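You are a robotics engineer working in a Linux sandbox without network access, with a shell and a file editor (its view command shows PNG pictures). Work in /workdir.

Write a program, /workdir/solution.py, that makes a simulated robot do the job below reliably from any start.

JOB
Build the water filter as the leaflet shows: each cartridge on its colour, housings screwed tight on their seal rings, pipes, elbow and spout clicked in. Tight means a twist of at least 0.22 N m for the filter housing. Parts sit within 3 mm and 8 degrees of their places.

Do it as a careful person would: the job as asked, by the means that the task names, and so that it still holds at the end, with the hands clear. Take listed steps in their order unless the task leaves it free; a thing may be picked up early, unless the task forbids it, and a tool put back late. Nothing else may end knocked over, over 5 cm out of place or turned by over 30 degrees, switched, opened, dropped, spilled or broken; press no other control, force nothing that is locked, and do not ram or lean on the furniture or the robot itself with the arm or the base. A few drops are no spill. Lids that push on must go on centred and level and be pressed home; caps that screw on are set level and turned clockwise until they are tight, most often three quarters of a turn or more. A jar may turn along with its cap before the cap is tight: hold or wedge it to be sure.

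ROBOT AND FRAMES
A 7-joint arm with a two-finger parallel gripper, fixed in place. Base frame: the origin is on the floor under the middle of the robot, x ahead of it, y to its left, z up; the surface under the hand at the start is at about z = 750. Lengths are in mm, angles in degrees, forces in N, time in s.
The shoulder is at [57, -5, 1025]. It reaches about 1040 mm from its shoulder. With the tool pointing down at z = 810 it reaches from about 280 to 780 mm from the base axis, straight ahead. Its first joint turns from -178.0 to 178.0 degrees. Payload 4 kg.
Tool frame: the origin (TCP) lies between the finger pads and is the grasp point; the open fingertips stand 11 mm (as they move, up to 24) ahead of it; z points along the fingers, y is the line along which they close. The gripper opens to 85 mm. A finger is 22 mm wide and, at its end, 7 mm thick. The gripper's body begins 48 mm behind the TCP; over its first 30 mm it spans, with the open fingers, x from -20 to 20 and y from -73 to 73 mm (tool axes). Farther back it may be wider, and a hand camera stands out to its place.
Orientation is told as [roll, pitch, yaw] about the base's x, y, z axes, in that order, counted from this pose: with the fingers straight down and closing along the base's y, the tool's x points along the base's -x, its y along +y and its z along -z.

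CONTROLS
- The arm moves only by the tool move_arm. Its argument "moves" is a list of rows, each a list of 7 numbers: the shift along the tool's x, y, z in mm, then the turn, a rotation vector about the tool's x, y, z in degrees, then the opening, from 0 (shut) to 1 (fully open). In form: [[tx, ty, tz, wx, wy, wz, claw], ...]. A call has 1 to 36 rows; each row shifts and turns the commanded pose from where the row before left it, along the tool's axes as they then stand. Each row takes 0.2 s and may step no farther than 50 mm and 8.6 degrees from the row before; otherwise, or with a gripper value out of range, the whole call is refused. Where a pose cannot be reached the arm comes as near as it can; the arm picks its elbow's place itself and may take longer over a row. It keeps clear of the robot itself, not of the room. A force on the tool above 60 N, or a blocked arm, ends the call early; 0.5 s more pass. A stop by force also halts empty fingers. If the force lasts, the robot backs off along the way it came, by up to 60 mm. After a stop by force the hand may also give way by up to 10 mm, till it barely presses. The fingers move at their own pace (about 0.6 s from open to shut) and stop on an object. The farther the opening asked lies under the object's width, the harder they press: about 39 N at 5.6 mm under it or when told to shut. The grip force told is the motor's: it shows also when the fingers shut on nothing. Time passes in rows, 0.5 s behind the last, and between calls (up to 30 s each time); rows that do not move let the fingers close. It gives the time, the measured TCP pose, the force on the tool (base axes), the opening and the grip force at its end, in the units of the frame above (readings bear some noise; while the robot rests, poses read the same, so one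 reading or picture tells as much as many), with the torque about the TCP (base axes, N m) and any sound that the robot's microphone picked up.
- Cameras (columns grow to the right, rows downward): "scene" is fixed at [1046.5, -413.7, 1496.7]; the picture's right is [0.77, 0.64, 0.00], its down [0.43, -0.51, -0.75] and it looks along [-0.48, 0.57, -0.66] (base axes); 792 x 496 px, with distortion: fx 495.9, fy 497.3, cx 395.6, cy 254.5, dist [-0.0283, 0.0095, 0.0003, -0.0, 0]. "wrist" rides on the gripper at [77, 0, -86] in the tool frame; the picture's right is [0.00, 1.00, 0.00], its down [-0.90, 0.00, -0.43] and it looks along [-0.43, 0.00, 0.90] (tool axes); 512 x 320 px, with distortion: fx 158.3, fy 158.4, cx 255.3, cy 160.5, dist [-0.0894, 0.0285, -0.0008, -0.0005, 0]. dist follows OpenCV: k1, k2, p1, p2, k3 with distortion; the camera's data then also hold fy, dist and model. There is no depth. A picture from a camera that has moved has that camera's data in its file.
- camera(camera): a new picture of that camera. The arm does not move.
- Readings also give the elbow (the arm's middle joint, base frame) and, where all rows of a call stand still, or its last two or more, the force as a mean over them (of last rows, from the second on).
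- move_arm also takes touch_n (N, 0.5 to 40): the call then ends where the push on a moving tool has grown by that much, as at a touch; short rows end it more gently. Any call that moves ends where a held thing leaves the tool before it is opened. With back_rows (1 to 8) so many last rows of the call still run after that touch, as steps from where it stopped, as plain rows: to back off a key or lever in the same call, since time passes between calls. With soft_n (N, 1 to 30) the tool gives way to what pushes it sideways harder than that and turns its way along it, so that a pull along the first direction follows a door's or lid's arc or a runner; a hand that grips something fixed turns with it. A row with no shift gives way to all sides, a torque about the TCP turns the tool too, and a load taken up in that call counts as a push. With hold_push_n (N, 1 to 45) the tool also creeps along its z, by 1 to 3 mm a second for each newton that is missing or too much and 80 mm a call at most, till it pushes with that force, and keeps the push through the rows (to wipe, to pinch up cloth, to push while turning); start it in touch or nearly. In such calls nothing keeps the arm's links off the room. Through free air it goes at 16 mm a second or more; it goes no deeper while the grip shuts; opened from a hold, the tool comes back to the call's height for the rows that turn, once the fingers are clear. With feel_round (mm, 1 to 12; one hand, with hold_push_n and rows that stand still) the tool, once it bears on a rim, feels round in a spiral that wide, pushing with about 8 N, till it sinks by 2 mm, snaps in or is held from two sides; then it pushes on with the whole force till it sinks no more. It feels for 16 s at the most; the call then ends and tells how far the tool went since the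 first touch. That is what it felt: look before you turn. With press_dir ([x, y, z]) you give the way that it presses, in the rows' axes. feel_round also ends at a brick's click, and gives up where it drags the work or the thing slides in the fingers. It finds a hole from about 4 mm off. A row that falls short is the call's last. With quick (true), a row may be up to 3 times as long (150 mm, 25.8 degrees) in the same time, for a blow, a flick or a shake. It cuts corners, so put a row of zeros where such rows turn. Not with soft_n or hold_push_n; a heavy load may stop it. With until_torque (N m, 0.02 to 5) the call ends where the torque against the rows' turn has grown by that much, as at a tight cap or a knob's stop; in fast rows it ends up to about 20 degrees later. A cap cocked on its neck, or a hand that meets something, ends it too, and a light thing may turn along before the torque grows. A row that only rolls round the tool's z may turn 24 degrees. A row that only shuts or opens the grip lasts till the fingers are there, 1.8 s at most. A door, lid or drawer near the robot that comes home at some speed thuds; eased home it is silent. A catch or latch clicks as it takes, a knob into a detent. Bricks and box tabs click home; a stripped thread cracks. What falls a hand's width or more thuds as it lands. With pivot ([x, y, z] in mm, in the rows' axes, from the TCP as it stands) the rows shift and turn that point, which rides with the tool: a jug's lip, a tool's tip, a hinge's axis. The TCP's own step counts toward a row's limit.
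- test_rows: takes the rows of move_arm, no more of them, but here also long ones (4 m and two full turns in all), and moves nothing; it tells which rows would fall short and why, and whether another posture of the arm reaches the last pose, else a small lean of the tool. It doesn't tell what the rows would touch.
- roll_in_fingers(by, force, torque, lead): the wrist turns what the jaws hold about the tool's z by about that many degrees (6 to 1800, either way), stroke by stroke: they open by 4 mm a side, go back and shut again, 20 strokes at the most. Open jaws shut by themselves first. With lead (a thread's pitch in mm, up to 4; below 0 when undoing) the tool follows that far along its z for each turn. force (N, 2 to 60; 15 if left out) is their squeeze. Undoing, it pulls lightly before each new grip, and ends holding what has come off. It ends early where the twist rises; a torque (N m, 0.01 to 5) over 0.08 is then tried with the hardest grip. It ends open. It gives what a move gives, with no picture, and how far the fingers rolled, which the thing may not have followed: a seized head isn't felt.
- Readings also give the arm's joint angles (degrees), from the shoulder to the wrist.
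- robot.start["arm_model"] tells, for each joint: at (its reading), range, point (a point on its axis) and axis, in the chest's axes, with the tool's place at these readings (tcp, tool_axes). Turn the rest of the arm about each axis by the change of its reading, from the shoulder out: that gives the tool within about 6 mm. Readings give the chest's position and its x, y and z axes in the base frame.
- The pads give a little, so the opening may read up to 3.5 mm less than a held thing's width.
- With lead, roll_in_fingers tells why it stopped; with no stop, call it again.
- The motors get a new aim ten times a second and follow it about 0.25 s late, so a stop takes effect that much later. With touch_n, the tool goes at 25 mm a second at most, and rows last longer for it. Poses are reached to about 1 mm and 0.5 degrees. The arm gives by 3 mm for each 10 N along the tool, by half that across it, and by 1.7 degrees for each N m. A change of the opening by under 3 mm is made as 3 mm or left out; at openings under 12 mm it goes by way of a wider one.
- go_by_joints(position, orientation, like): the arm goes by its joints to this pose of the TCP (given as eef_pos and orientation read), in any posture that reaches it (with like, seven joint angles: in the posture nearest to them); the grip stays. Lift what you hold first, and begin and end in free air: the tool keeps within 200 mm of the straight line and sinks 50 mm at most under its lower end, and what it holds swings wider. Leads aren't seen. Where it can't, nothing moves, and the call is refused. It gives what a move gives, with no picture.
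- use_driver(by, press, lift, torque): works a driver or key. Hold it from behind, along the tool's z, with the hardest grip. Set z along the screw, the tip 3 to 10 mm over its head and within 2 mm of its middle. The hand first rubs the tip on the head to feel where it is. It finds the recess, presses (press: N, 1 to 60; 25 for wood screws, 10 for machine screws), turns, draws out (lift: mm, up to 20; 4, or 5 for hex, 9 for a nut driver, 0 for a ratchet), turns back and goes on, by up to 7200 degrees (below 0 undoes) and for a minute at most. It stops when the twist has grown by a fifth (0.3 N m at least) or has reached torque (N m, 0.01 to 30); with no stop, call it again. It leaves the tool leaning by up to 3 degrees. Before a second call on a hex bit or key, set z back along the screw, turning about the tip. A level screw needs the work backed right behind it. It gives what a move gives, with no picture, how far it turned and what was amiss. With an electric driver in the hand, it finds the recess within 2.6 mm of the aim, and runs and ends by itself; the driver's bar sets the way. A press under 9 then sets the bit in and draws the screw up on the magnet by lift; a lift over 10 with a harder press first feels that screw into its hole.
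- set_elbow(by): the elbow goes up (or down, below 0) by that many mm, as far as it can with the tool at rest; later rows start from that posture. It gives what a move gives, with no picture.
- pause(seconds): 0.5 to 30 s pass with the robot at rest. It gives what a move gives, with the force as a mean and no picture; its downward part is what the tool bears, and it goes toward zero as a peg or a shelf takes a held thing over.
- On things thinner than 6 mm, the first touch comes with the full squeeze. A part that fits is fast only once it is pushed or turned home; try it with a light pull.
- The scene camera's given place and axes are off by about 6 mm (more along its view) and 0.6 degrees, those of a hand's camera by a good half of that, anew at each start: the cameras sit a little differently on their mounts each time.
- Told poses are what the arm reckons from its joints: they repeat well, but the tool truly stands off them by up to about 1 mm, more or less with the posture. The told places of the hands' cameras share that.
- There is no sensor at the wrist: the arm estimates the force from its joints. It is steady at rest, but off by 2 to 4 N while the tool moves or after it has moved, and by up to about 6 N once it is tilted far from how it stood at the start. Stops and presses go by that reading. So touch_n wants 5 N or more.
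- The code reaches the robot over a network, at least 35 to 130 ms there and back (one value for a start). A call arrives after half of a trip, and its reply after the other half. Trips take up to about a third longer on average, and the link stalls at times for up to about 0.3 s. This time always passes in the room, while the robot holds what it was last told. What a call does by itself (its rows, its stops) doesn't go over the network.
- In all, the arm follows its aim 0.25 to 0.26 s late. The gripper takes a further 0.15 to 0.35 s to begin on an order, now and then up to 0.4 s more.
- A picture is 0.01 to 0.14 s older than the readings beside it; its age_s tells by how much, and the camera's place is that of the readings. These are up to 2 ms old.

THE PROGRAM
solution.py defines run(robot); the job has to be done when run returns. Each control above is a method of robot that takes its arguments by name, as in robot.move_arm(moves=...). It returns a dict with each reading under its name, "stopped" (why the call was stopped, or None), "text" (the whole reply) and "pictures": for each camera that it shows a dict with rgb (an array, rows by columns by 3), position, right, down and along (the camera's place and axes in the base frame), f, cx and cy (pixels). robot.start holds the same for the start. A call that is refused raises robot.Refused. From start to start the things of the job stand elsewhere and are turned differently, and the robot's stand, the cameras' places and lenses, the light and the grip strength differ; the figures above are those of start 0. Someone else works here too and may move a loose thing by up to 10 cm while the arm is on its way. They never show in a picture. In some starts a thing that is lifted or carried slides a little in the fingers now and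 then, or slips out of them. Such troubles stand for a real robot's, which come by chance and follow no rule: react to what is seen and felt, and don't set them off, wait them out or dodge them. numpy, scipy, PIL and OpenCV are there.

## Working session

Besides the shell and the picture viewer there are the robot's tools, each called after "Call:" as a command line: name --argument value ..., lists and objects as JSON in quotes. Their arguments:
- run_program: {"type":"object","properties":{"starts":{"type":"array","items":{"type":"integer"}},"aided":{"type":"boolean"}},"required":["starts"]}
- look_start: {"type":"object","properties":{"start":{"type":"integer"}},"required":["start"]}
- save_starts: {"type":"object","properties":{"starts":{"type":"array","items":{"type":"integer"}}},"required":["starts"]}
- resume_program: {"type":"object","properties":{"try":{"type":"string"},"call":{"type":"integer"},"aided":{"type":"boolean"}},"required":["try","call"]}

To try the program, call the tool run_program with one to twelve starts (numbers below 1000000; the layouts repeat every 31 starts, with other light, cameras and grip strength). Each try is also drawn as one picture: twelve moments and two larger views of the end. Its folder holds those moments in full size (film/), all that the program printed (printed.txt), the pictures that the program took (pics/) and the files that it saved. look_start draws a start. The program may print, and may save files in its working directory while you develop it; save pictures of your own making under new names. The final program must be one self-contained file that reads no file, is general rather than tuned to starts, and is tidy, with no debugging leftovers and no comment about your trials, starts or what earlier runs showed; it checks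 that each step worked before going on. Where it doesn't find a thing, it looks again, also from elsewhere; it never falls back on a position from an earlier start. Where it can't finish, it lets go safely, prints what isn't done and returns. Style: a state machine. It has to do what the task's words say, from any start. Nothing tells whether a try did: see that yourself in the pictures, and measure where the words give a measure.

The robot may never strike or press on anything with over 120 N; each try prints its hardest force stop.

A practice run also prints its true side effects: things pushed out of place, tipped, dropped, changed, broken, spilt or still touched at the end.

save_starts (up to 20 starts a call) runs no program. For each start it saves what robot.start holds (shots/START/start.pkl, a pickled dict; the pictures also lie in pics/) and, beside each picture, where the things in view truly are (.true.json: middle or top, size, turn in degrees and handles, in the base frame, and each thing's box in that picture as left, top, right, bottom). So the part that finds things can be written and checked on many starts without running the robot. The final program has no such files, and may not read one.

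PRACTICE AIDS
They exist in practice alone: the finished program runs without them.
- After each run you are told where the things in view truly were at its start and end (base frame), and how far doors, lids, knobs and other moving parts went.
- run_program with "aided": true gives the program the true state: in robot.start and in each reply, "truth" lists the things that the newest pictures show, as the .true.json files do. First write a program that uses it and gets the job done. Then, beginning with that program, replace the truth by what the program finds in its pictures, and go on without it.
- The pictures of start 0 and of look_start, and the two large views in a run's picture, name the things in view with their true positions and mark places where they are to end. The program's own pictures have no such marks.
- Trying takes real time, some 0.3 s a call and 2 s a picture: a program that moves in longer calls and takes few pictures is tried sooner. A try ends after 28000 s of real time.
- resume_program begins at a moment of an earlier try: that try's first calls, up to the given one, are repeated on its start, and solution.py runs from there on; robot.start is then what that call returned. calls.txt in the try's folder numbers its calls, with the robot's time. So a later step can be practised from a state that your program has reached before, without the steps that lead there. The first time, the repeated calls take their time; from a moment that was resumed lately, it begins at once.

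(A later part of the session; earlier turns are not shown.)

```bash
cd /workdir; cat src/f_arm.py src/g_kinds.py
```

```text
# ---------------------------------------------------------------------------------------------- the arm

POINTING_DOWN = np.diag([-1.0, 1.0, -1.0])
ROWS_PER_CALL = 36
SWIVELS = np.array([0, 15, -15, 30, -30, 45, -45, 60, -60])


class Trouble(Exception):
    """A step did not go as planned; the state machine decides what to do next."""


def spin(axis, angles):
    """Rotation matrices about one coordinate axis."""
    angles = np.radians(np.atleast_1d(angles))
    i, j = (axis + 1) % 3, (axis + 2) % 3
    out = np.zeros((len(angles), 3, 3))
    out[:, axis, axis] = 1
    out[:, i, i] = out[:, j, j] = np.cos(angles)
    out[:, j, i], out[:, i, j] = np.sin(angles), -np.sin(angles)
    return out


class Kinematics:
    """The arm as a ball-jointed shoulder, an elbow and a ball-jointed wrist; good to about 2 degrees."""

    def __init__(self, start):
        model = start['arm_model']
        points = np.array(model['point'])
        self.shoulder = np.array(start['chest position']) + [*points[0, :2], points[1, 2]]
        self.upper, self.fore, self.hand = np.linalg.norm(np.diff([*points[1::2], model['tcp']], axis=0), axis=1)
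        self.low, self.high = np.array(model['range']).T
        self.span = self.upper + self.fore - 8

    def stretch(self, T):
        """How far the wrist is from the shoulder."""
        return np.linalg.norm(T[..., :3, 3] - self.hand * T[..., :3, 2] - self.shoulder, axis=-1)

    def within_reach(self, T):
        """The pose, drawn in level toward the robot as far as the arm's length and its wrist's range demand."""
        wrist = T[:3, 3] - self.hand * T[:3, 2] - self.shoulder
        allowed = np.sqrt(max((self.span - 5) ** 2 - wrist[2] ** 2, 0))
        inward = -heading(bearing(wrist))
        drawn = [shift((max(0.0, np.hypot(*wrist[:2]) - allowed) + more) * inward) @ T for more in range(0, 180, 30)]
        return next((each for each in drawn if self.postures(each)[1].any()), drawn[0])

    def postures(self, T):
        """Joint angles for a pose, one row for each swivel of the elbow; and which rows are within range."""
        distance = self.stretch(T)
        if not 250 < distance < self.span:
            return np.zeros((len(SWIVELS), 7)), np.zeros(len(SWIVELS), bool)
        wrist = T[:3, 3] - self.hand * T[:3, 2] - self.shoulder
        line = wrist / distance
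        up = unit(Z - line * line[2])
        along = (self.upper ** 2 - self.fore ** 2 + distance ** 2) / (2 * distance)
        swivel = np.radians(SWIVELS)[:, None]
        elbow = along * line + np.sqrt(self.upper ** 2 - along ** 2) * (np.cos(swivel) * up + np.sin(swivel) * np.cross(line, up))
        frame, joints = np.tile(np.eye(3), (len(SWIVELS), 1, 1)), []
        for link, sense in ((elbow / self.upper, 1), ((wrist - elbow) / self.fore, -1), (T[:3, 2] + 0 * elbow, -1)):
            local = np.einsum('nji,nj->ni', frame, link)
            swing, bend = np.degrees(np.arctan2(local[:, 1], local[:, 0])), np.degrees(np.arccos(np.clip(local[:, 2], -1, 1)))
            joints += [sense * swing, bend]
            frame = frame @ spin(2, swing) @ spin(1, bend)
        local = T[:3, 0] @ frame
        joints = np.c_[np.transpose(joints), wrap(180 - np.degrees(np.arctan2(local[:, 1], local[:, 0])))]
        margin = np.array([10, 4, 25, 4, 25, 4, 15])
        return joints, ((joints > self.low + margin) & (joints < self.high - margin)).all(1) & (joints[:, 5] > 15)

    def solve(self, *poses):
        """Joint angles for poses that follow each other without the wrist turning over; None if there are none."""
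        solved = [self.postures(T) for T in poses]
        joints, good = np.array([s[0] for s in solved]), np.array([s[1] for s in solved]).all(0)
        good &= (np.abs(np.diff(joints, axis=0)) < 120).all((0, 2))
        return joints[:, good.argmax()] if good.any() else None

    def forward(self, joints):
        """The tool's poses for rows of joint angles."""
        q = np.atleast_2d(joints).T
        upper = spin(2, q[0]) @ spin(1, q[1])
        fore = upper @ spin(2, -q[2]) @ spin(1, q[3])
        out = np.tile(np.eye(4), (q.shape[1], 1, 1))
        out[:, :3, :3] = fore @ spin(2, -q[4]) @ spin(1, q[5]) @ spin(2, 180 - q[6])
        out[:, :3, 3] = self.shoulder + self.upper * upper[..., 2] + self.fore * fore[..., 2] + self.hand * out[:, :3, 2]
        return out


def straight(start, end, step=40.0, angle=7.5):
    """Evenly spaced poses after `start` up to `end`."""
    change = untwist(inverse(start) @ end)
    count = int(max(1, np.ceil(np.linalg.norm(change[:3]) / step), np.ceil(np.linalg.norm(change[3:]) / angle)))
    return [start @ twist(change * k / count) for k in range(1, count + 1)]


def pointing(position, azimuth, lean=0.0):
    """The tool pointing down with its camera toward a bearing, and with its fingers leaning that way."""
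    return shift(position) @ turn(Z, azimuth + 180) @ pose(POINTING_DOWN) @ turn(Y, lean)


def raised(T, height):
    return shift(0, 0, height) @ T


def backed(T, distance):
    return T @ shift(0, 0, -distance)


class Arm:
    """Moves the tool through poses and keeps the latest readings.

    `tool` is the measured pose and `aim` the commanded one. At rest in free air the aim is set to the measured pose,
    so that the next move makes up for the arm's standing error.
    """

    GIVE = np.array([0.12, 0.12, 0.5])  # mm by which to yield for each newton on the tool

    def __init__(self, robot):
        self.robot = robot
        self.kinematics = Kinematics(robot.start)
        self.sounds, self.opening = '', FULL_WIDTH
        self.read(robot.start)

    def read(self, reply, aim=None):
        rotation = Rotation.from_euler('xyz', reply['orientation'], degrees=True).as_matrix()
        self.tool = pose(rotation @ POINTING_DOWN, reply['eef_pos'])
        self.joints = np.array(reply['joint angles'], float)
        self.force = np.array(reply.get('mean force', reply['wrist_force']), float)
        self.torque = np.array(reply['wrist_torque'], float)
        self.width, self.stopped = reply['grip_width'], reply['stopped']
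        self.aim = self.tool if aim is None or self.stopped else aim
        self.sounds += str(reply.get('heard', ''))

    def follow(self, poses, rest=0, **options):
        """Pass through the poses and stand still for some rows; tells whether the tool got there unhindered."""
        angle = 25.0 if options.get('quick') else 8.4
        poses = [T for a, b in zip([self.aim, *poses], poses) for T in straight(a, b, 48, angle)] + poses[-1:] * rest
        while poses:
            chunk, poses = poses[:ROWS_PER_CALL], poses[ROWS_PER_CALL:]
            rows = [[*untwist(inverse(a) @ b).tolist(), self.opening / FULL_WIDTH] for a, b in zip([self.aim, *chunk], chunk)]
            self.read(self.robot.move_arm(moves=rows, **options), chunk[-1])
            miss = untwist(inverse(chunk[-1]) @ self.tool)
            if self.stopped or np.linalg.norm(miss[:3]) > 10 or np.linalg.norm(miss[3:]) > 4:
                self.aim = self.aim if np.linalg.norm(self.force) > 10 else self.tool
                return False
        return True

    def move(self, target, step=40.0, rest=0, **options):
        arrived = self.follow(straight(self.aim, target, step), rest, **options)
        brushed = self.opening > 0 and 'left the tool' in (self.stopped or '')
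        return self.follow(straight(self.aim, target, step), rest, **options) if brushed else arrived

    def rise(self, height, **options):
        return self.move(raised(self.aim, height), **options)

    def set_opening(self, width):
        self.opening = float(np.clip(width, 0, FULL_WIDTH))
        self.follow([self.aim])

    def settle(self):
        """Come to rest in free air; returns the force that is read there."""
        self.read(self.robot.pause(seconds=0.5))
        return self.force

    def unload(self, free):
        """Yield until the tool hardly presses or pulls."""
        for _ in range(4):
            if abs(self.force[2] - free[2]) < 3:
                return
            self.move(shift(self.GIVE * (self.force - free - Z)) @ self.aim, 4, rest=2)

    def sink(self, goal, free, firmest, until):
        """Go down in short steps, yielding sideways, until the tool is so far above the goal or pushes that hard."""
        heard = len(self.sounds)
        for _ in range(24):
            load = self.force - free
            if self.tool[2, 3] - goal[2, 3] < until or load[2] > firmest or 'snap' in self.sounds[heard:]:
                break
            self.move(shift(*self.GIVE[:2] * load[:2] * (load[2] > 2.5), -3) @ self.aim, rest=2)
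        return self.tool[2, 3] - goal[2, 3] < until

    def rock(self, pivot, radius):
        """Circle round and twist a little, to ease what the tool holds into an opening."""
        circle = [about(pivot, shift(radius * heading(angle)) @ turn(Z, 1.5 * heading(2 * angle)[1])) for angle in range(0, 721, 60)]
        self.follow([T @ self.aim for T in circle] + [self.aim], rest=2)

    def go_by_joints(self, target, joints):
        angles = Rotation.from_matrix(target[:3, :3] @ POINTING_DOWN).as_euler('xyz', degrees=True)
        try:
            self.read(self.robot.go_by_joints(position=target[:3, 3].tolist(), orientation=angles.tolist(), like=joints.tolist()))
        except self.robot.Refused:
            return False
        return not self.stopped


class Eye:
    """The hand camera, with the correction of its mount."""

    def __init__(self, arm):
        self.arm = arm
        self.whites = []
        self.told_mount = inverse(arm.tool) @ View(arm.robot.start['pictures']['wrist'], self.whites).told
        self.correction = np.eye(4)

    @property
    def mount(self):
        return self.told_mount @ self.correction

    def look(self):
        self.arm.settle()
        view = View(self.arm.robot.camera(camera='wrist')['pictures']['wrist'], self.whites)
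        view.width = self.arm.width
        self.place(view)
        return view

    def place(self, view):
        view.pose, view.tool = view.told @ self.correction, view.told @ inverse(self.told_mount)
        mask_hand(view, view.tool, view.width)

    def calibrate(self, views, base):
        """Find the mount's correction and the base's pose together, from views of the base from several sides."""
        slack = np.r_[20, 20, 0.1, 0.05, 0.05, 5, 5, 5, 8, 0.6, 0.6, 0.6, np.tile([0.3] * 3 + [0.04] * 3, len(views))]
        state = np.zeros(len(slack))

        def cameras(state):
            return [view.told @ twist(state[6:12]) @ twist(own) for view, own in zip(views, state[12:].reshape(-1, 6))]

        for reach in (9, 7, 5, 4, 3, 2, 2):
            for view, camera in zip(views, cameras(state)):
                view.pose = camera
            found = [find_edges(view, BASE, base @ twist(state), reach) for view in views]

            def errors(state):
                return np.concatenate([softened(edge_errors(edges, base @ twist(state), camera), reach / 4) * np.sqrt(edges.weights) * 2
                                       for edges, camera in zip(found, cameras(state))] + [state / slack])

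            state = least_squares(errors, state, max_nfev=5, x_scale=slack).x
        self.correction = twist(state[6:12])
        for view in views:
            self.place(view)
        return base @ twist(state)


# ---------------------------------------------------------------------------------------------- kinds of parts

Grasp = namedtuple('Grasp', 'pose width opening cost')  # pose: the tool in the part's frame
Handle = namedtuple('Handle', 'point axis width endwise', defaults=[False])  # a rod, to be pinched across or by its ends
Rest = namedtuple('Rest', 'orientation period')  # a way to lie, and the yaw after which that looks the same


def pinches(closing, width, lows, tilts, depths=(11,), at=(0, 0), play=10.0, cost=0.0):
    """Grasps on an upright line of a part, closing along the bearing `closing`.

    The pads touch the line from a height in `lows` upward and pass it by one of `depths`; the tool leans by one of
    `tilts` from straight down.
    """
    across, side = heading(closing), heading(closing + 90)
    grasps = {}
    for low, tilt, depth, roll in product(lows, tilts, depths, (1, -1)):
        sine, cosine = np.sin(np.radians(abs(tilt))), np.cos(np.radians(tilt))
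        ahead = min(depth - 11 * cosine, 12 * sine)
        entry = max(-ahead * sine / max(cosine, 1e-3), (ahead * cosine - 11) / max(sine, 1e-3))
        toward = side if tilt >= 0 else -side
        approach = sine * toward - cosine * Z
        tip = np.array([*at, low - entry]) + ahead * toward
        tool = pose(np.array([np.cross(roll * across, approach), roll * across, approach]).T, tip - fingertip(width) * approach)
        grasps[low, tilt, round(ahead), roll] = Grasp(tool, width, width + play, cost + 0.25 * max(0, 9 - depth))
    return list(grasps.values())


def prods(width, point, line=0, tilts=(0, 10, -10, 20, -20, 30, -30)):
    """Ways to bear on a point from above with the lowest edges of the fingertips, which run along the bearing `line`."""
    tools = [pointing(point, line + side, tilt) @ shift(11 * np.sign(tilt), 0, -fingertip(width)) for side in (90, -90) for tilt in tilts]
    return [Grasp(tool, width, width + 6 * (width > 0), 0.0) for tool in tools]


@dataclass(eq=False)
class Kind:
    name: str
    shape: Shape
    count: int
    twins: list  # turns that leave the part looking the same
    rests: list
    grasps: list
    pushes: tuple = ()  # ways to press the part home
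    handles: tuple = ()
    swivels: bool = False  # it can be turned in its socket

    def __post_init__(self):
        self.round = len(self.twins) > 2
        self.grasps = self.fitting(self.grasps)

    def fitting(self, grasps):
        """The grasps in which the open fingers clear the part."""
        return [grasp for grasp in grasps
                if box_distance(finger_boxes(grasp.opening), apply(inverse(grasp.pose), self.shape.skin)).min() > 1.5]

    def squared(self, T):
        """Of a part's twin poses, the one nearest to its listed way of lying."""
        if self.round:
            return T @ turn(Z, np.degrees(np.arctan2(-T[2, 0], T[2, 1])))
        return max((T @ twin for twin in self.twins), key=lambda each: each[2, 1])

    def nearest_rest(self, T):
        return max(self.rests, key=lambda rest: rest.orientation[2, :3] @ T[2, :3])

    def lying(self, T, floor):
        """The pose in which the part comes to rest when it is let go at T."""
        T = self.squared(T)
        orientation = pose(T[:3, :3]) @ aligning(self.nearest_rest(T).orientation[2, :3], T[2, :3])
        return shift(*apply(T, self.shape.middle)[:2], 0) @ resting(self.shape, orientation, floor)

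    def grasps_for(self, T, skews):
        """The standard grasps, and those on the handles that suit the way the part lies, skewed about the handles' axes."""
        grasps, down = [], -T[2, :3]
        for handle, sense, skew in product(self.handles, (1, -1), skews):
            if abs(down @ handle.axis) < 0.75 and not (skew and handle.endwise):
                level = unit(np.cross(down, handle.axis))
                line = sense * (level if handle.endwise else np.array(handle.axis, float))
                under = unit(down - line * (down @ line)) if not handle.endwise else unit(np.cross(handle.axis, level))
                frame = pose(np.array([np.cross(under, line), under, line]).T, handle.point) @ turn(Z, skew)
                for tilt, depth in product((35, 45, 60, 75, 90)[:5 if sense > 0 else 4], (3.5, 6.5) if skew else DEPTHS[:2]):
                    half = min(11, depth / max(np.sin(np.radians(2 * tilt)), 1e-3))
                    pinched = pinches(0, handle.width, (-half,), (tilt,), (depth,), play=8 if skew else 10, cost=0.8 + abs(skew) / 20)
                    grasps += [grasp._replace(pose=frame @ grasp.pose) for grasp in pinched if grasp.pose[1, 0] < 0.3]
        return self.grasps + self.fitting(grasps)


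def turns(count):
    return [turn(Z, 360 * k / count) for k in range(count)]


UPRIGHT = np.eye(4)
LEANS = np.arange(0, 91, 15)
BOTH_WAYS = np.arange(-90, 91, 15)
DEPTHS = (4.5, 6.5, 11)
RING_WALL = (26.65, 0)
PLAIN, SKEWED = (0,), (0, 7, -7, 14, -14, 25, -25)

PIPES = Kind('pipe', PIPE, 2, turns(2), [Rest(UPRIGHT, 180), Rest(turn(X, 90), 360)],
             pinches(0, 56, (19,), LEANS, DEPTHS) + pinches(90, 15.8, (19,), (-30, -15, 0, 15, 30), at=(20, 0), cost=5),
             prods(33, (0, 0, 37)),
             [Handle((0, 0, 23), X, 56, True)] + [Handle((x, 0, 10), Z, 15.8) for x in (-20, 20)]
             + [Handle((x, 0, 18.5), Z, 37, True) for x in (-20, 20)])
ELBOWS = Kind('elbow', ELBOW, 1, turns(1), [Rest(turn(X, 90), 360), Rest(turn(X, -90), 360), Rest(UPRIGHT, 360)],
              pinches(90, 15.8, (19,), (-45, -30, -15, 0, 15, 30, 45))
              + pinches(0, 36.9, (20,), BOTH_WAYS, DEPTHS, at=(-10.5, 0), cost=0.3),
              [push for line in (0, 45, 90, 135) for push in prods(0, (0, 0, 37), line)],
              [Handle((0, 0, 9), Z, 15.8), Handle((0, 0, 15), Z, 15.8), Handle((-21, 0, 29), X, 15),
               Handle((0, 0, 18.5), Z, 37, True), Handle((-10.5, 0, 29), X, 36.9, True)], swivels=True)
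SPOUTS = Kind('spout', SPOUT, 1, turns(1), [Rest(turn(Y, 92.4), 360), Rest(turn(Y, -92.4), 360), Rest(UPRIGHT, 360)],
              pinches(90, 10, (60, 80), BOTH_WAYS, DEPTHS, play=14)
              + pinches(90, 18.5, (20,), BOTH_WAYS, DEPTHS, cost=0.5)
              + pinches(0, 10, (80, 100), BOTH_WAYS, play=14),
              [grasp._replace(width=0) for closing in range(0, 180, 30) for grasp in pinches(closing, 10, (43,), BOTH_WAYS, play=14)],
              [Handle((0, 0, 25), Z, 18.5)] + [Handle((0, 0, z), Z, 10) for z in (60, 90)]
              + [Handle(np.add(a, b) / 2, unit(np.subtract(b, a)), width) for a, b, width in zip(HOOK, HOOK[1:], (13, 14, 10, 17, 16, 11))],
              swivels=True)
RINGS = Kind('seal ring', RING, 3, turns(24), [Rest(UPRIGHT, 1)],
             pinches(0, 6.8, (0.7,), (0,), at=RING_WALL, play=14)
             + pinches(0, 6.8, (1.3,), (0,), at=RING_WALL, play=14, cost=0.5)
             + pinches(0, 6.8, (2.0,), (-12, 12), (6,), at=RING_WALL, play=14, cost=2),
             prods(0, (32.2, 0, 13), 0, (0, 10, -10, 20, -20)) + prods(0, (25.6, 0, 13), 90, (10, -10)) + prods(0, (26.3, 0, 13), 90, (20, -20)))
CARTRIDGES = [Kind(name, shape, 1, turns(24) + [shift(0, 0, 100) @ turn(X, 180) @ twin for twin in turns(24)],
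                   [Rest(UPRIGHT, 1), Rest(turn(X, 90), 180)],
                   pinches(0, 38.6, (75,), LEANS, play=14) + pinches(0, 38.6, (45,), (75, 90), play=14))
              for name, shape in (('sediment cartridge', SEDIMENT), ('carbon cartridge', CARBON), ('mineral cartridge', MINERAL))]
HOUSINGS = Kind('housing', HOUSING, 3, turns(24), [Rest(UPRIGHT, 1), Rest(turn(X, 90), 360)],
                pinches(0, 33.8, (113,), (0, 10, 20), play=14) + pinches(0, 33.8, (115,), (30, 38, 45, 52, 60), play=14)
                + pinches(0, 53.6, (60,), (75, 90), play=14, cost=1))
KINDS = [HOUSINGS, *CARTRIDGES, RINGS, PIPES, ELBOWS, SPOUTS]
```

```bash
cd /workdir; cat src/h_scene.py src/i_plan.py
```

```text
# ---------------------------------------------------------------------------------------------- the scene

SURE, LIKELY = 0.62, 0.48  # shares of a part's edges that must be found in the pictures


@dataclass(eq=False)
class Thing:
    kind: Kind
    pose: np.ndarray
    mounted: bool = False

    @property
    def middle(self):
        return apply(self.pose, self.kind.shape.middle)

    @property
    def skin(self):
        return apply(self.pose, self.kind.shape.skin)

    @property
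    def pieces(self):
        return [apply(self.pose, piece) for piece in self.kind.shape.pieces]


def on_tray(T):
    """The level pose on the tray's floor that is nearest to T."""
    return shift(*T[:2, 3], TRAY_Z) @ turn(Z, bearing(T[:3, 0]))


def base_pattern():
    ports = np.array([(*port.start[:2], TRAY_Z + SOCKET_TOP - 4) for port in PORTS if port.colour == BLUE])
    return [Marks(outline(*BASE_HALF - 9, TRAY_Z + DECK, 35), WHITE, True),
            Marks(outline(*BASE_HALF + 12, TRAY_Z + DECK, 35), WHITE, False),
            Marks(ports, WHITE, False), Marks(ports * [1, -1.25, 1], WHITE, True)]


def tray_pattern():
    return [Marks(outline(*TRAY_HALF - inset, TRAY_Z, 45), SLATE, inset > 0) for inset in (-12, -5, 9)]


def leaflet_pattern():
    def border(inset):
        xs, zs = np.linspace(-1, 1, 15) * (LEAFLET_HALF - inset), np.linspace(30, 150, 6)
        points = np.vstack([lattice(xs, [0], [inset]), lattice(xs[[0, -1]], [0], zs)])
        return apply(shift(0, 0, TABLE_Z) @ LEAFLET_LEAN, points)

    return [Marks(border(8), WHITE, True), Marks(border(-8), WHITE, False)]


class Scene:
    """Where everything is, as far as it has been seen."""

    def __init__(self):
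        self.base = self.tray = self.leaflet = None
        self.things = []
        self.ground = np.zeros((0, 3))  # places where the tray or the table has been seen

    def loose(self, kind):
        return [thing for thing in self.things if thing.kind is kind and not thing.mounted]

    def missing(self, kind):
        return kind.count - sum(thing.kind is kind for thing in self.things)

    def fixtures(self):
        """Convex pieces of everything but the parts and the tray."""
        pieces = [] if self.base is None else [apply(self.base, piece) for piece in BASE.pieces]
        if self.leaflet is not None:
            pieces += [apply(self.leaflet, LEAFLET), apply(self.leaflet, LEAFLET_STAND)]
        return pieces

    def obstacles(self, *without):
        pieces = self.fixtures() + [thing.skin for thing in self.things if thing not in without]
        return np.vstack(pieces + ([] if self.tray is None else [apply(self.tray, TRAY.skin)]) + [np.zeros((0, 3))])

    def floor(self, points):
        """The height of the tray or the table under points."""
        if self.tray is None:
            return np.full(np.shape(points)[:-1], TRAY_Z)
        inside = (np.abs(apply(inverse(self.tray), points)[..., :2]) < TRAY_HALF + 3).all(-1)
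        return np.where(inside, TRAY_Z, TABLE_Z)

    def over_base(self, point, margin=0.0):
        return (np.abs(apply(inverse(self.base), point)[:2]) < BASE_HALF + margin).all()

    def unhidden(self, views, point, *without):
        """The views less what other parts in front of a point, and the base's ports, hide."""
        def in_front(thing, view):
            eye = view.pose[:3, 3]
            return np.linalg.norm(thing.skin - eye, axis=1).min() < np.linalg.norm(point - eye)

        others = [thing for thing in self.things if thing not in without]
        screens = [(BASE, self.base)] if self.over_base(point, 30) else []
        return [view.without([piece for thing in others if in_front(thing, view) for piece in thing.pieces], screens) for view in views]

    def locate_base(self, views, centre, half):
        """Search for the base; returns how well it fits."""
        guesses = Evidence(views, centre, half, 5.0).search(base_pattern(), range(0, 360, 5), 2, apart=60)
        poses = [shift(0, 0, TRAY_Z) @ guess.pose @ flip for guess in guesses for flip in turns(2)]
        fits = [fit_pose(BASE, guess, views, [12, 12, 0.5, 0.1, 0.1, 4]) for guess in poses]
        return max(fits, key=lambda fit: fit.support)

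    def locate_surroundings(self, views):
        evidence = Evidence(views, self.base[:3, 3], 560, 4.0)
        rough = evidence.search(tray_pattern(), range(0, 180, 3))[0].pose
        guess = Evidence(views, rough[:3, 3], 440, 2.0).search(tray_pattern(), bearing(rough[:3, 0]) + np.arange(-2, 2.1, 0.5))[0]
        self.tray = shift(0, 0, TRAY_Z) @ guess.pose
        if self.tray[:2, 1] @ self.tray[:2, 3] < 0:
            self.tray = self.tray @ turn(Z, 180)
        clear = [view.without([apply(self.base, BASE.skin)]) for view in views]
        guess = Evidence(clear, self.tray[:3, 3], 680, 4.0).search(leaflet_pattern(), bearing(self.tray[:3, 0]) + np.arange(-40, 41, 2))[0]
        self.leaflet = shift(0, 0, TABLE_Z) @ guess.pose if guess.score > 0.25 else None

    def neck_colours(self, views):
        """The kinds of cartridge in the order of the necks, by the colours of the necks' floors."""
        def match(kind, at):
            points = apply(self.base @ shift(*at, DECK), [12 * heading(angle) for angle in range(0, 360, 30)])[None]
            shown = [(view.sample(view.match[kind.shape.colour[0]], view.project(points)), view.shows(view.project(points))) for view in views]
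            return sum((value * seen).sum() for value, seen in shown)

        return max(permutations(CARTRIDGES), key=lambda kinds: sum(match(kind, at) for kind, at in zip(kinds, NECKS)))

    def map_ground(self, views):
        """Note the places on and beside the tray where there is a surface to put things on."""
        places = apply(self.tray, lattice(np.arange(-500, 501, 20), np.arange(-130, 251, 20), [0]))
        evidence = Evidence(views, self.tray[:3, 3], 640, 5.0)
        seen = cv2.blur(evidence.layer(GROUND, round(TRAY_Z / evidence.LEVEL)), (19, 19))
        i, j = np.rint((places[:, :2] - evidence.corner) / evidence.step).astype(int).T
        places[:, 2] = self.floor(places)
        self.ground = places[(places[:, 2] == TRAY_Z) | (seen[i, j] > 0.75)]

    def move_base(self, new):
        for thing in self.things:
            if thing.mounted:
                thing.pose = new @ inverse(self.base) @ thing.pose
        self.base = new

    def refit_base(self, views, hidden=()):
        """Fit the base anew, looking past the parts on and round it."""
        hidden = list(hidden) + [piece for thing in self.things for piece in thing.pieces if piece[:, 2].max() > TRAY_Z + DECK]
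        return fit_pose(BASE, on_tray(self.base), [view.without(hidden) for view in views], [1.5, 1.5, 0.4, 0.15, 0.15, 0.6])

    def refit(self, thing, views, slack=(3, 3, 2, 6, 6, 6), reaches=FAR, same=None):
        views = self.unhidden(best_views(views, thing.skin[::7], 4), thing.middle, thing, same)
        if not views:
            return Fit(thing.pose, 0.0, 0.0, 0)
        return fit_pose(thing.kind.shape, thing.pose, views, slack, reaches)

    def measure(self, thing, views, square=True):
        """Fit a loose part anew; if it rests on a known surface, that sets its height."""
        fit = self.refit(thing, views)
        shape, T = thing.kind.shape, thing.kind.squared(fit.pose) if square else fit.pose
        fit = fit._replace(pose=T)
        for rest in thing.kind.rests:
            up = T[:3, :3] @ rest.orientation[2, :3]
            if angle_between(up, Z) < (5 if thing.kind is SPOUTS else 3.5):
                T = about(apply(T, shape.middle), aligning(up, Z)) @ T
        skin = apply(T, shape.skin)
        height = (skin[:, 2] - self.floor(skin)).min()
        excess = min((height - level for level in ((0, RAIL_TOP) if thing.kind is RINGS else (0,))), key=abs)
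        if abs(excess) < (2.5 if thing.kind is SPOUTS else 4):
            resting_fit = self.refit(Thing(thing.kind, raised(T, -excess)), views, (3, 3, 0.1, 0.2, 0.2, 4), (3, 2, 2), thing)
            if resting_fit.support > fit.support - 0.12:
                return resting_fit._replace(support=max(fit.support, resting_fit.support))
        return fit

    def plausible(self, thing):
        """A part neither floats nor passes through another."""
        skin = thing.skin
        height = (skin[:, 2] - self.floor(skin)).min()
        others = np.vstack([apply(self.base, BASE.skin)] + [other.skin for other in self.things if other is not thing])
        others = others[np.linalg.norm(others - thing.middle, axis=1) < thing.kind.shape.reach + 10]
        gap = thing.kind.shape.distance(apply(inverse(thing.pose), others)).min() if len(others) else np.inf
        return height > -6 and gap > -4 and (height < 14 or gap < 5)

    def search(self, kind, views, centre, half, on_deck=False, leaning=False):
        """Look for the missing parts of a kind, and add those that fit well; leaning ones take longer to find."""
        floor, around = (TRAY_Z + DECK, WHITE) if on_deck else (TRAY_Z - 1, GROUND)
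        known = [piece for thing in self.things for piece in thing.pieces] + ([] if on_deck else self.fixtures())
        evidence = Evidence([view.without(known) for view in views], centre, half)
        guesses = []
        for rest in kind.rests:
            placed = resting(kind.shape, rest.orientation, floor + (RAIL_TOP if kind is RINGS else 0))
            yaws = np.arange(0, rest.period, 10 if kind.shape.reach > 60 else 15)
            guesses += [Thing(kind, guess.pose @ placed) for guess in evidence.search(pattern_of(kind.shape, placed, around), yaws, self.missing(kind) + (2 if leaning else 4))
                        if guess.score > (0.03 if leaning else 0.08)]
        if leaning:
            slant = min(25.0, 900 / kind.shape.reach)
            guesses = [Thing(kind, raised(about(guess.middle, turn(heading(axis), slant)), 5) @ guess.pose)
                       for guess in guesses for axis in range(0, 360, 60)]
        fits = [self.refit(guess, views, (4, 4, 4, 10, 10, 8)) for guess in guesses]
        for fit in sorted(fits, key=lambda each: -each.proof):
            thing = Thing(kind, fit.pose)
            twice = any(np.linalg.norm(thing.middle - other.middle) < 8 for other in self.loose(kind))
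            if fit.proof > LIKELY and fit.sought > 35 and self.missing(kind) and not twice and self.plausible(thing):
                self.things.append(thing)

    def find_missing(self, views, centre, half, kinds=KINDS, leanings=(False, True)):
        """Search on the tray and the table, then on the base, and at last for parts that lean on something."""
        for leaning, on_deck, kind in product(leanings, (False, True), kinds):
            if self.missing(kind):
                self.search(kind, views, *((self.base[:3, 3], 180) if on_deck else (centre, half)), on_deck, leaning)


# ---------------------------------------------------------------------------------------------- planning

SAFE_Z = TRAY_Z + 145  # the hand and its load travel above this height, and so above every loose part
STAND_OFF = 45.0       # the hand comes at a grasp along its fingers from this far
HORIZON = 20.0         # gaps wider than this count as free
REGRASP = 3.0          # the cost of putting a part down and taking one anew
DETOUR = 16.0          # the cost taken for the rest of a way that is not worked out yet

Load = namedtuple('Load', 'shape pose width')  # pose: the part in the tool frame
Place = namedtuple('Place', 'pose rise seat', defaults=[20.0, False])  # rise: how far the way up from it must be free
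Hold = namedtuple('Hold', 'cost twin')
Route = namedtuple('Route', 'cost place')
Stroke = namedtuple('Stroke', 'cost grasp tools')
Transfer = namedtuple('Transfer', 'cost thing grasp twin place')
NO_HOLD, NO_ROUTE, NO_TRANSFER = Hold(np.inf, None), Route(np.inf, None), Transfer(np.inf, None, None, None, None)


class Room:
    """The free space round the hand and its load."""

    def __init__(self, scene, kinematics, *without):
        self.scene, self.kinematics = scene, kinematics
        self.points = scene.obstacles(*without)

    def hand_gap(self, tool, width):
        """How much room the hand has to spare; negative if it is too near to something."""
        boxes = hand_boxes(width)
        corners = apply(tool, box_corners(boxes))
        gaps = (corners[..., 2] - self.scene.floor(corners)).min(1)
        if (gaps > BOX_MARGINS).all():
            near = apply(inverse(tool), self.points[self.points[:, 2] > corners[..., 2].min() - HORIZON])
            near = near[((near > boxes[:, 0].min(0) - HORIZON) & (near < boxes[:, 1].max(0) + HORIZON)).all(1)]
            gaps = np.minimum(gaps, box_distance(boxes, near))
        return min((gaps - BOX_MARGINS).min(), HORIZON)

    def part_gap(self, shape, T):
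        near = self.points[np.linalg.norm(self.points - apply(T, shape.middle), axis=1) < shape.reach + HORIZON]
        return min(shape.distance(apply(inverse(T), near)).min(), HORIZON) if len(near) else HORIZON

    def above(self, tool, width, load=None, extra=0.0):
        """The pose raised to the travelling height, and drawn in if it is then out of reach."""
        points = box_corners(hand_boxes(width)).reshape(-1, 3)
        if load:
            points = np.vstack([points, apply(load.pose, load.shape.skin[::5])])
        return self.kinematics.within_reach(raised(tool, max(0.0, SAFE_Z - apply(tool, points)[:, 2].min()) + extra))

    def overhead(self, tool, width, load=None):
        """The same, but raised further where something tall is near."""
        for extra in range(0, 240, 15):
            high = self.above(tool, width, load, extra)
            if self.hand_gap(high, width) > 10 and not (load and self.part_gap(load.shape, high @ load.pose) < 8):
                return high
        raise Trouble('there is no free way')

    def access(self, shape, tool, grasp, rise):
        """The cost of taking or leaving a part with the tool there: open along the fingers, and upward with the part."""
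        gap = self.hand_gap(tool, grasp.opening)
        if gap < 0:
            return np.inf
        back, lifted = backed(tool, STAND_OFF), raised(tool, rise)
        high_back, high = self.above(back, grasp.opening), self.above(lifted, grasp.width)
        if self.kinematics.solve(high_back, back, tool, lifted, high) is None:
            return np.inf
        way_in = [tool] + straight(tool, back, 23) + straight(back, raised(high_back, 40), 30)
        own = np.vstack([apply(inverse(T) @ tool @ inverse(grasp.pose), shape.skin[::3]) for T in way_in])
        if (box_distance(hand_boxes(grasp.opening), own[own[:, 2] < fingertip(grasp.opening)]) < OWN_MARGINS).any():
            return np.inf
        for T in straight(tool, back, 23) + straight(back, high_back) + straight(tool, lifted, 35) + straight(lifted, high):
            gap = min(gap, self.hand_gap(T, grasp.opening))
            if gap < 0:
                return np.inf
        return 1.5 * float(ramp(gap, 4, 0))

    def hold(self, kind, place, grasp, twins=None):
        """The cheapest of the twin ways to hold a part at a place by a grasp; one that swivels fits its seat any way round."""
        options, twins = [], [(twin, 0.0) for twin in twins or kind.twins]
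        if place.seat and kind.swivels:
            twins += [(turn(Z, yaw), REGRASP + abs(yaw) / 120) for yaw in range(-165, 181, 15) if yaw]
        for twin, extra in twins:
            tool = place.pose @ twin @ grasp.pose
            stretch = self.kinematics.stretch(np.array([tool, raised(tool, place.rise)])).max()
            lean = angle_between(tool[:3, 2], -Z)
            joints = self.kinematics.solve(tool) if lean < 70 and stretch < self.kinematics.span else None
            if joints is not None:
                strain = ramp(stretch, self.kinematics.span - 25, self.kinematics.span) + abs(joints[0, 2]) / 60
                options.append(Hold(extra + (lean / 45) ** 2 + 0.7 * (joints[0, 6] / 160) ** 2 + strain, twin))
        best = NO_HOLD
        for cost, twin in sorted(options, key=lambda option: option.cost):
            if cost < best.cost:
                cost += self.access(kind.shape, place.pose @ twin @ grasp.pose, grasp, place.rise)
                best = Hold(cost, twin) if cost < best.cost else best
        return best

    def free_spots(self, kind, count, away_from=None):
        """The roomiest places, well apart, where a part can be put down."""
        spots = self.scene.ground
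        spots = spots[(np.abs(np.hypot(*spots[:, :2].T) - 540) < 180)]
        if away_from is not None:
            spots = spots[np.linalg.norm(spots[:, :2] - away_from[:2], axis=1) > 190]
        tall = self.points[self.points[:, 2] > TRAY_Z + 12]
        room = np.minimum(KDTree(tall[:, :2]).query(spots[:, :2])[0], 140)
        flat = KDTree(self.points[:, :2]).query(spots[:, :2])[0]
        room = np.where(flat > min(kind.shape.reach + 6, 45), room + 0.2 * np.minimum(flat, 80), 0)
        chosen = []
        while len(chosen) < count and room.size and room.max() > 50:
            chosen.append(spots[room.argmax()])
            room[np.linalg.norm(spots - chosen[-1], axis=1) < 90] = 0
        return chosen

    def parking_places(self, kind, T, count, away_from=None):
        """Places to put down a part that is now turned like T: each as it will come to rest, and as it is held now.

        A round part that lies can also be stood up.
        """
        rest = kind.nearest_rest(T)
        as_held = rest.orientation @ aligning(T[2, :3], rest.orientation[2, :3])
        ways = [[turn(Z, yaw) @ rest.orientation, turn(Z, yaw) @ as_held] for yaw in np.arange(0, rest.period, 45)]
        if kind.round and rest.orientation is not UPRIGHT:
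            ways.append([UPRIGHT])
        stops = [[Place(shift(*spot[:2], 0) @ resting(kind.shape, orientation, spot[2] + 2 * k)) for k, orientation in enumerate(way)]
                 for spot, way in product(self.free_spots(kind, count, away_from), ways)]
        return [stop for stop in stops if self.part_gap(kind.shape, stop[0].pose) > 4]


class Planner:
    """Chooses the next transfer that brings a part nearer to its goal: directly, by way of a new grasp, or after
    another part has been moved out of the way."""

    def __init__(self, scene, kinematics):
        self.scene, self.kinematics = scene, kinematics
        self.failed = []  # (kind, grasp) of picks that went wrong

    def room(self, *without):
        return Room(self.scene, self.kinematics, *without)

    def doubt(self, kind, grasp):
        return 2.5 * sum(kind is other and np.abs(untwist(inverse(bad.pose) @ grasp.pose)).max() < 8 for other, bad in self.failed)

    @staticmethod
    def lift(kind):
        """How far a part goes straight up to come free of what it stands in."""
        return 40.0 if kind is SPOUTS else 20.0

    def starts(self, thing, grasps, *without):
        """How each grasp can take the part where it is."""
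        room, place = self.room(thing, *without), Place(thing.pose, self.lift(thing.kind))
        return [room.hold(thing.kind, place, grasp) for grasp in grasps]

    def ease(self, thing):
        return min(hold.cost + grasp.cost for grasp, hold in zip(thing.kind.grasps, self.starts(thing, thing.kind.grasps)))

    def cheapest(self, thing, grasps, starts, routes):
        options = [Transfer(hold.cost + grasp.cost + route.cost + self.doubt(thing.kind, grasp), thing, grasp, hold.twin, route.place)
                   for grasp, hold, route in zip(grasps, starts, routes) if np.isfinite(hold.cost + route.cost)]
        return min(options, key=lambda transfer: transfer.cost, default=NO_TRANSFER)

    @staticmethod
    def route(room, kind, place, grasp, onward=0.0):
        cost, twin = room.hold(kind, place, grasp)
        return NO_ROUTE if twin is None else Route(cost + onward, place._replace(pose=place.pose @ twin))

    def by_way_of(self, room, kind, grasps, routes, stops, usable, limit=np.inf):
        """The routes, bettered for the usable grasps by leaving the part at a stop and taking it anew.

        A stop lists the place where the part comes to rest, then any others at which it may be let go for that.
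        """
        better = list(routes)
        takers = sorted(zip(kind.grasps, routes), key=lambda pair: pair[0].cost + pair[1].cost)
        for stop in stops:
            onward = limit
            for grasp, route in takers:
                if grasp.cost + route.cost < onward:
                    onward = min(onward, room.hold(kind, stop[0], grasp).cost + grasp.cost + route.cost)
            for i, (k, place) in product(usable, enumerate(stop)):
                if onward + REGRASP + k < better[i].cost:
                    better[i] = min(better[i], self.route(room, kind, place, grasps[i], onward + REGRASP + k), key=lambda r: r.cost)
        return better

    def aside(self, thing, away_from):
        """The transfer that takes a part to a free spot."""
        room, grasps = self.room(thing), thing.kind.grasps_for(thing.pose, PLAIN)
        starts = self.starts(thing, grasps)
        usable = [i for i, hold in enumerate(starts) if hold.twin is not None]
        stops = room.parking_places(thing.kind, thing.pose, 2, away_from)
        routes = self.by_way_of(room, thing.kind, grasps, [NO_ROUTE] * len(grasps), stops, usable, 0.0)
        return self.cheapest(thing, grasps, starts, routes)

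    def neighbours(self, thing, point):
        """The other loose parts, from the nearest to a point onward."""
        return sorted((other for other in self.scene.things if other is not thing and not other.mounted),
                      key=lambda other: np.linalg.norm(other.middle[:2] - point[:2]))

    def plan(self, thing, goal, skews=PLAIN):
        kind, room, grasps = thing.kind, self.room(thing), thing.kind.grasps_for(thing.pose, skews)
        routes = [self.route(room, kind, goal, grasp) for grasp in kind.grasps] + [NO_ROUTE] * (len(grasps) - len(kind.grasps))
        for other, height in product(self.neighbours(thing, goal.pose[:3, 3]), np.linspace(0, goal.rise, 3)):
            gap = kind.shape.distance(apply(inverse(raised(goal.pose, height)), other.skin)).min()
            if gap < (120 if all(route is NO_ROUTE for route in routes) else 1):
                return self.aside(other, goal.pose[:3, 3])
        starts = self.starts(thing, grasps)
        best = self.cheapest(thing, grasps, starts, routes)
        if best.cost > (REGRASP + 2) * (2 if kind.swivels else 1):
            usable = [i for i, hold in enumerate(starts) if hold.twin is not None]
            parked = self.by_way_of(room, kind, grasps, routes, room.parking_places(kind, thing.pose, 3), usable, DETOUR)
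            best = self.cheapest(thing, grasps, starts, parked)
        best = self.after_clearing(thing, grasps, routes, best)
        return self.plan(thing, goal, SKEWED) if best is NO_TRANSFER and skews is PLAIN else best

    def push(self, thing, home, twins):
        """The best way to press a part home, and the tool's pose once it is there."""
        room = self.room(thing)
        options = [(room.hold(thing.kind, Place(home), push, twins), push) for push in thing.kind.pushes]
        hold, push = min(options, key=lambda option: option[0].cost)
        if hold.twin is None:
            raise Trouble(f'the {thing.kind.name} cannot be pressed')
        return push, home @ hold.twin @ push.pose

    def swivel(self, thing, angle):
        """The grasp, and the tool's poses, that turn a seated part by as much of an angle as one stroke can."""
        room, best = self.room(thing), Stroke(np.inf, None, None)
        for grasp, whole in product(thing.kind.grasps_for(thing.pose, SKEWED), (angle, angle - 360 * np.sign(angle))):
            cost = grasp.cost + abs(whole) / 120
            if cost < best.cost:
                cost += room.hold(thing.kind, Place(thing.pose, 0.0), grasp).cost
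            if cost < best.cost:
                tools = [thing.pose @ turn(Z, part) @ grasp.pose for part in np.linspace(0, whole, 2 + int(abs(whole) / 6))]
                free = list(takewhile(lambda T: self.kinematics.solve(tools[0], T) is not None and room.hand_gap(T, grasp.width) > 0, tools))
                while len(free) > 1 and np.isinf(room.access(thing.kind.shape, free[-1], grasp, 0.0)):
                    free.pop()
                left = abs(whole) * (len(tools) - len(free)) / (len(tools) - 1)
                cost += (left > 0) * (REGRASP + left / 15)
                best = Stroke(cost, grasp, free) if len(free) > 1 and cost < best.cost else best
        if best.grasp is None:
            raise Trouble(f'the {thing.kind.name} cannot be turned')
        return best

    def after_clearing(self, thing, grasps, routes, best):
        """The first move of a cheaper plan that takes neighbours out of the way, if there is one."""
        if best.cost < REGRASP:
            return best
        near, routes = self.neighbours(thing, thing.middle)[:4], [route._replace(cost=min(route.cost, DETOUR)) for route in routes]

        def cost_without(*group):
            return self.cheapest(thing, grasps, self.starts(thing, grasps, *group), routes).cost

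        ideal, plain = cost_without(*near), cost_without()
        for group in (group for size in (1, 2, 3) for group in combinations(near, size)):
            if ideal + REGRASP * len(group) < min(best.cost, plain):
                cost = cost_without(*group) + REGRASP * (len(group) - 1)
                if cost + REGRASP < min(best.cost, plain):
                    clearing = min((self.aside(other, thing.middle) for other in group), key=lambda transfer: transfer.cost)
                    best = min(best, clearing._replace(cost=cost + clearing.cost), key=lambda transfer: transfer.cost)
        return best
```

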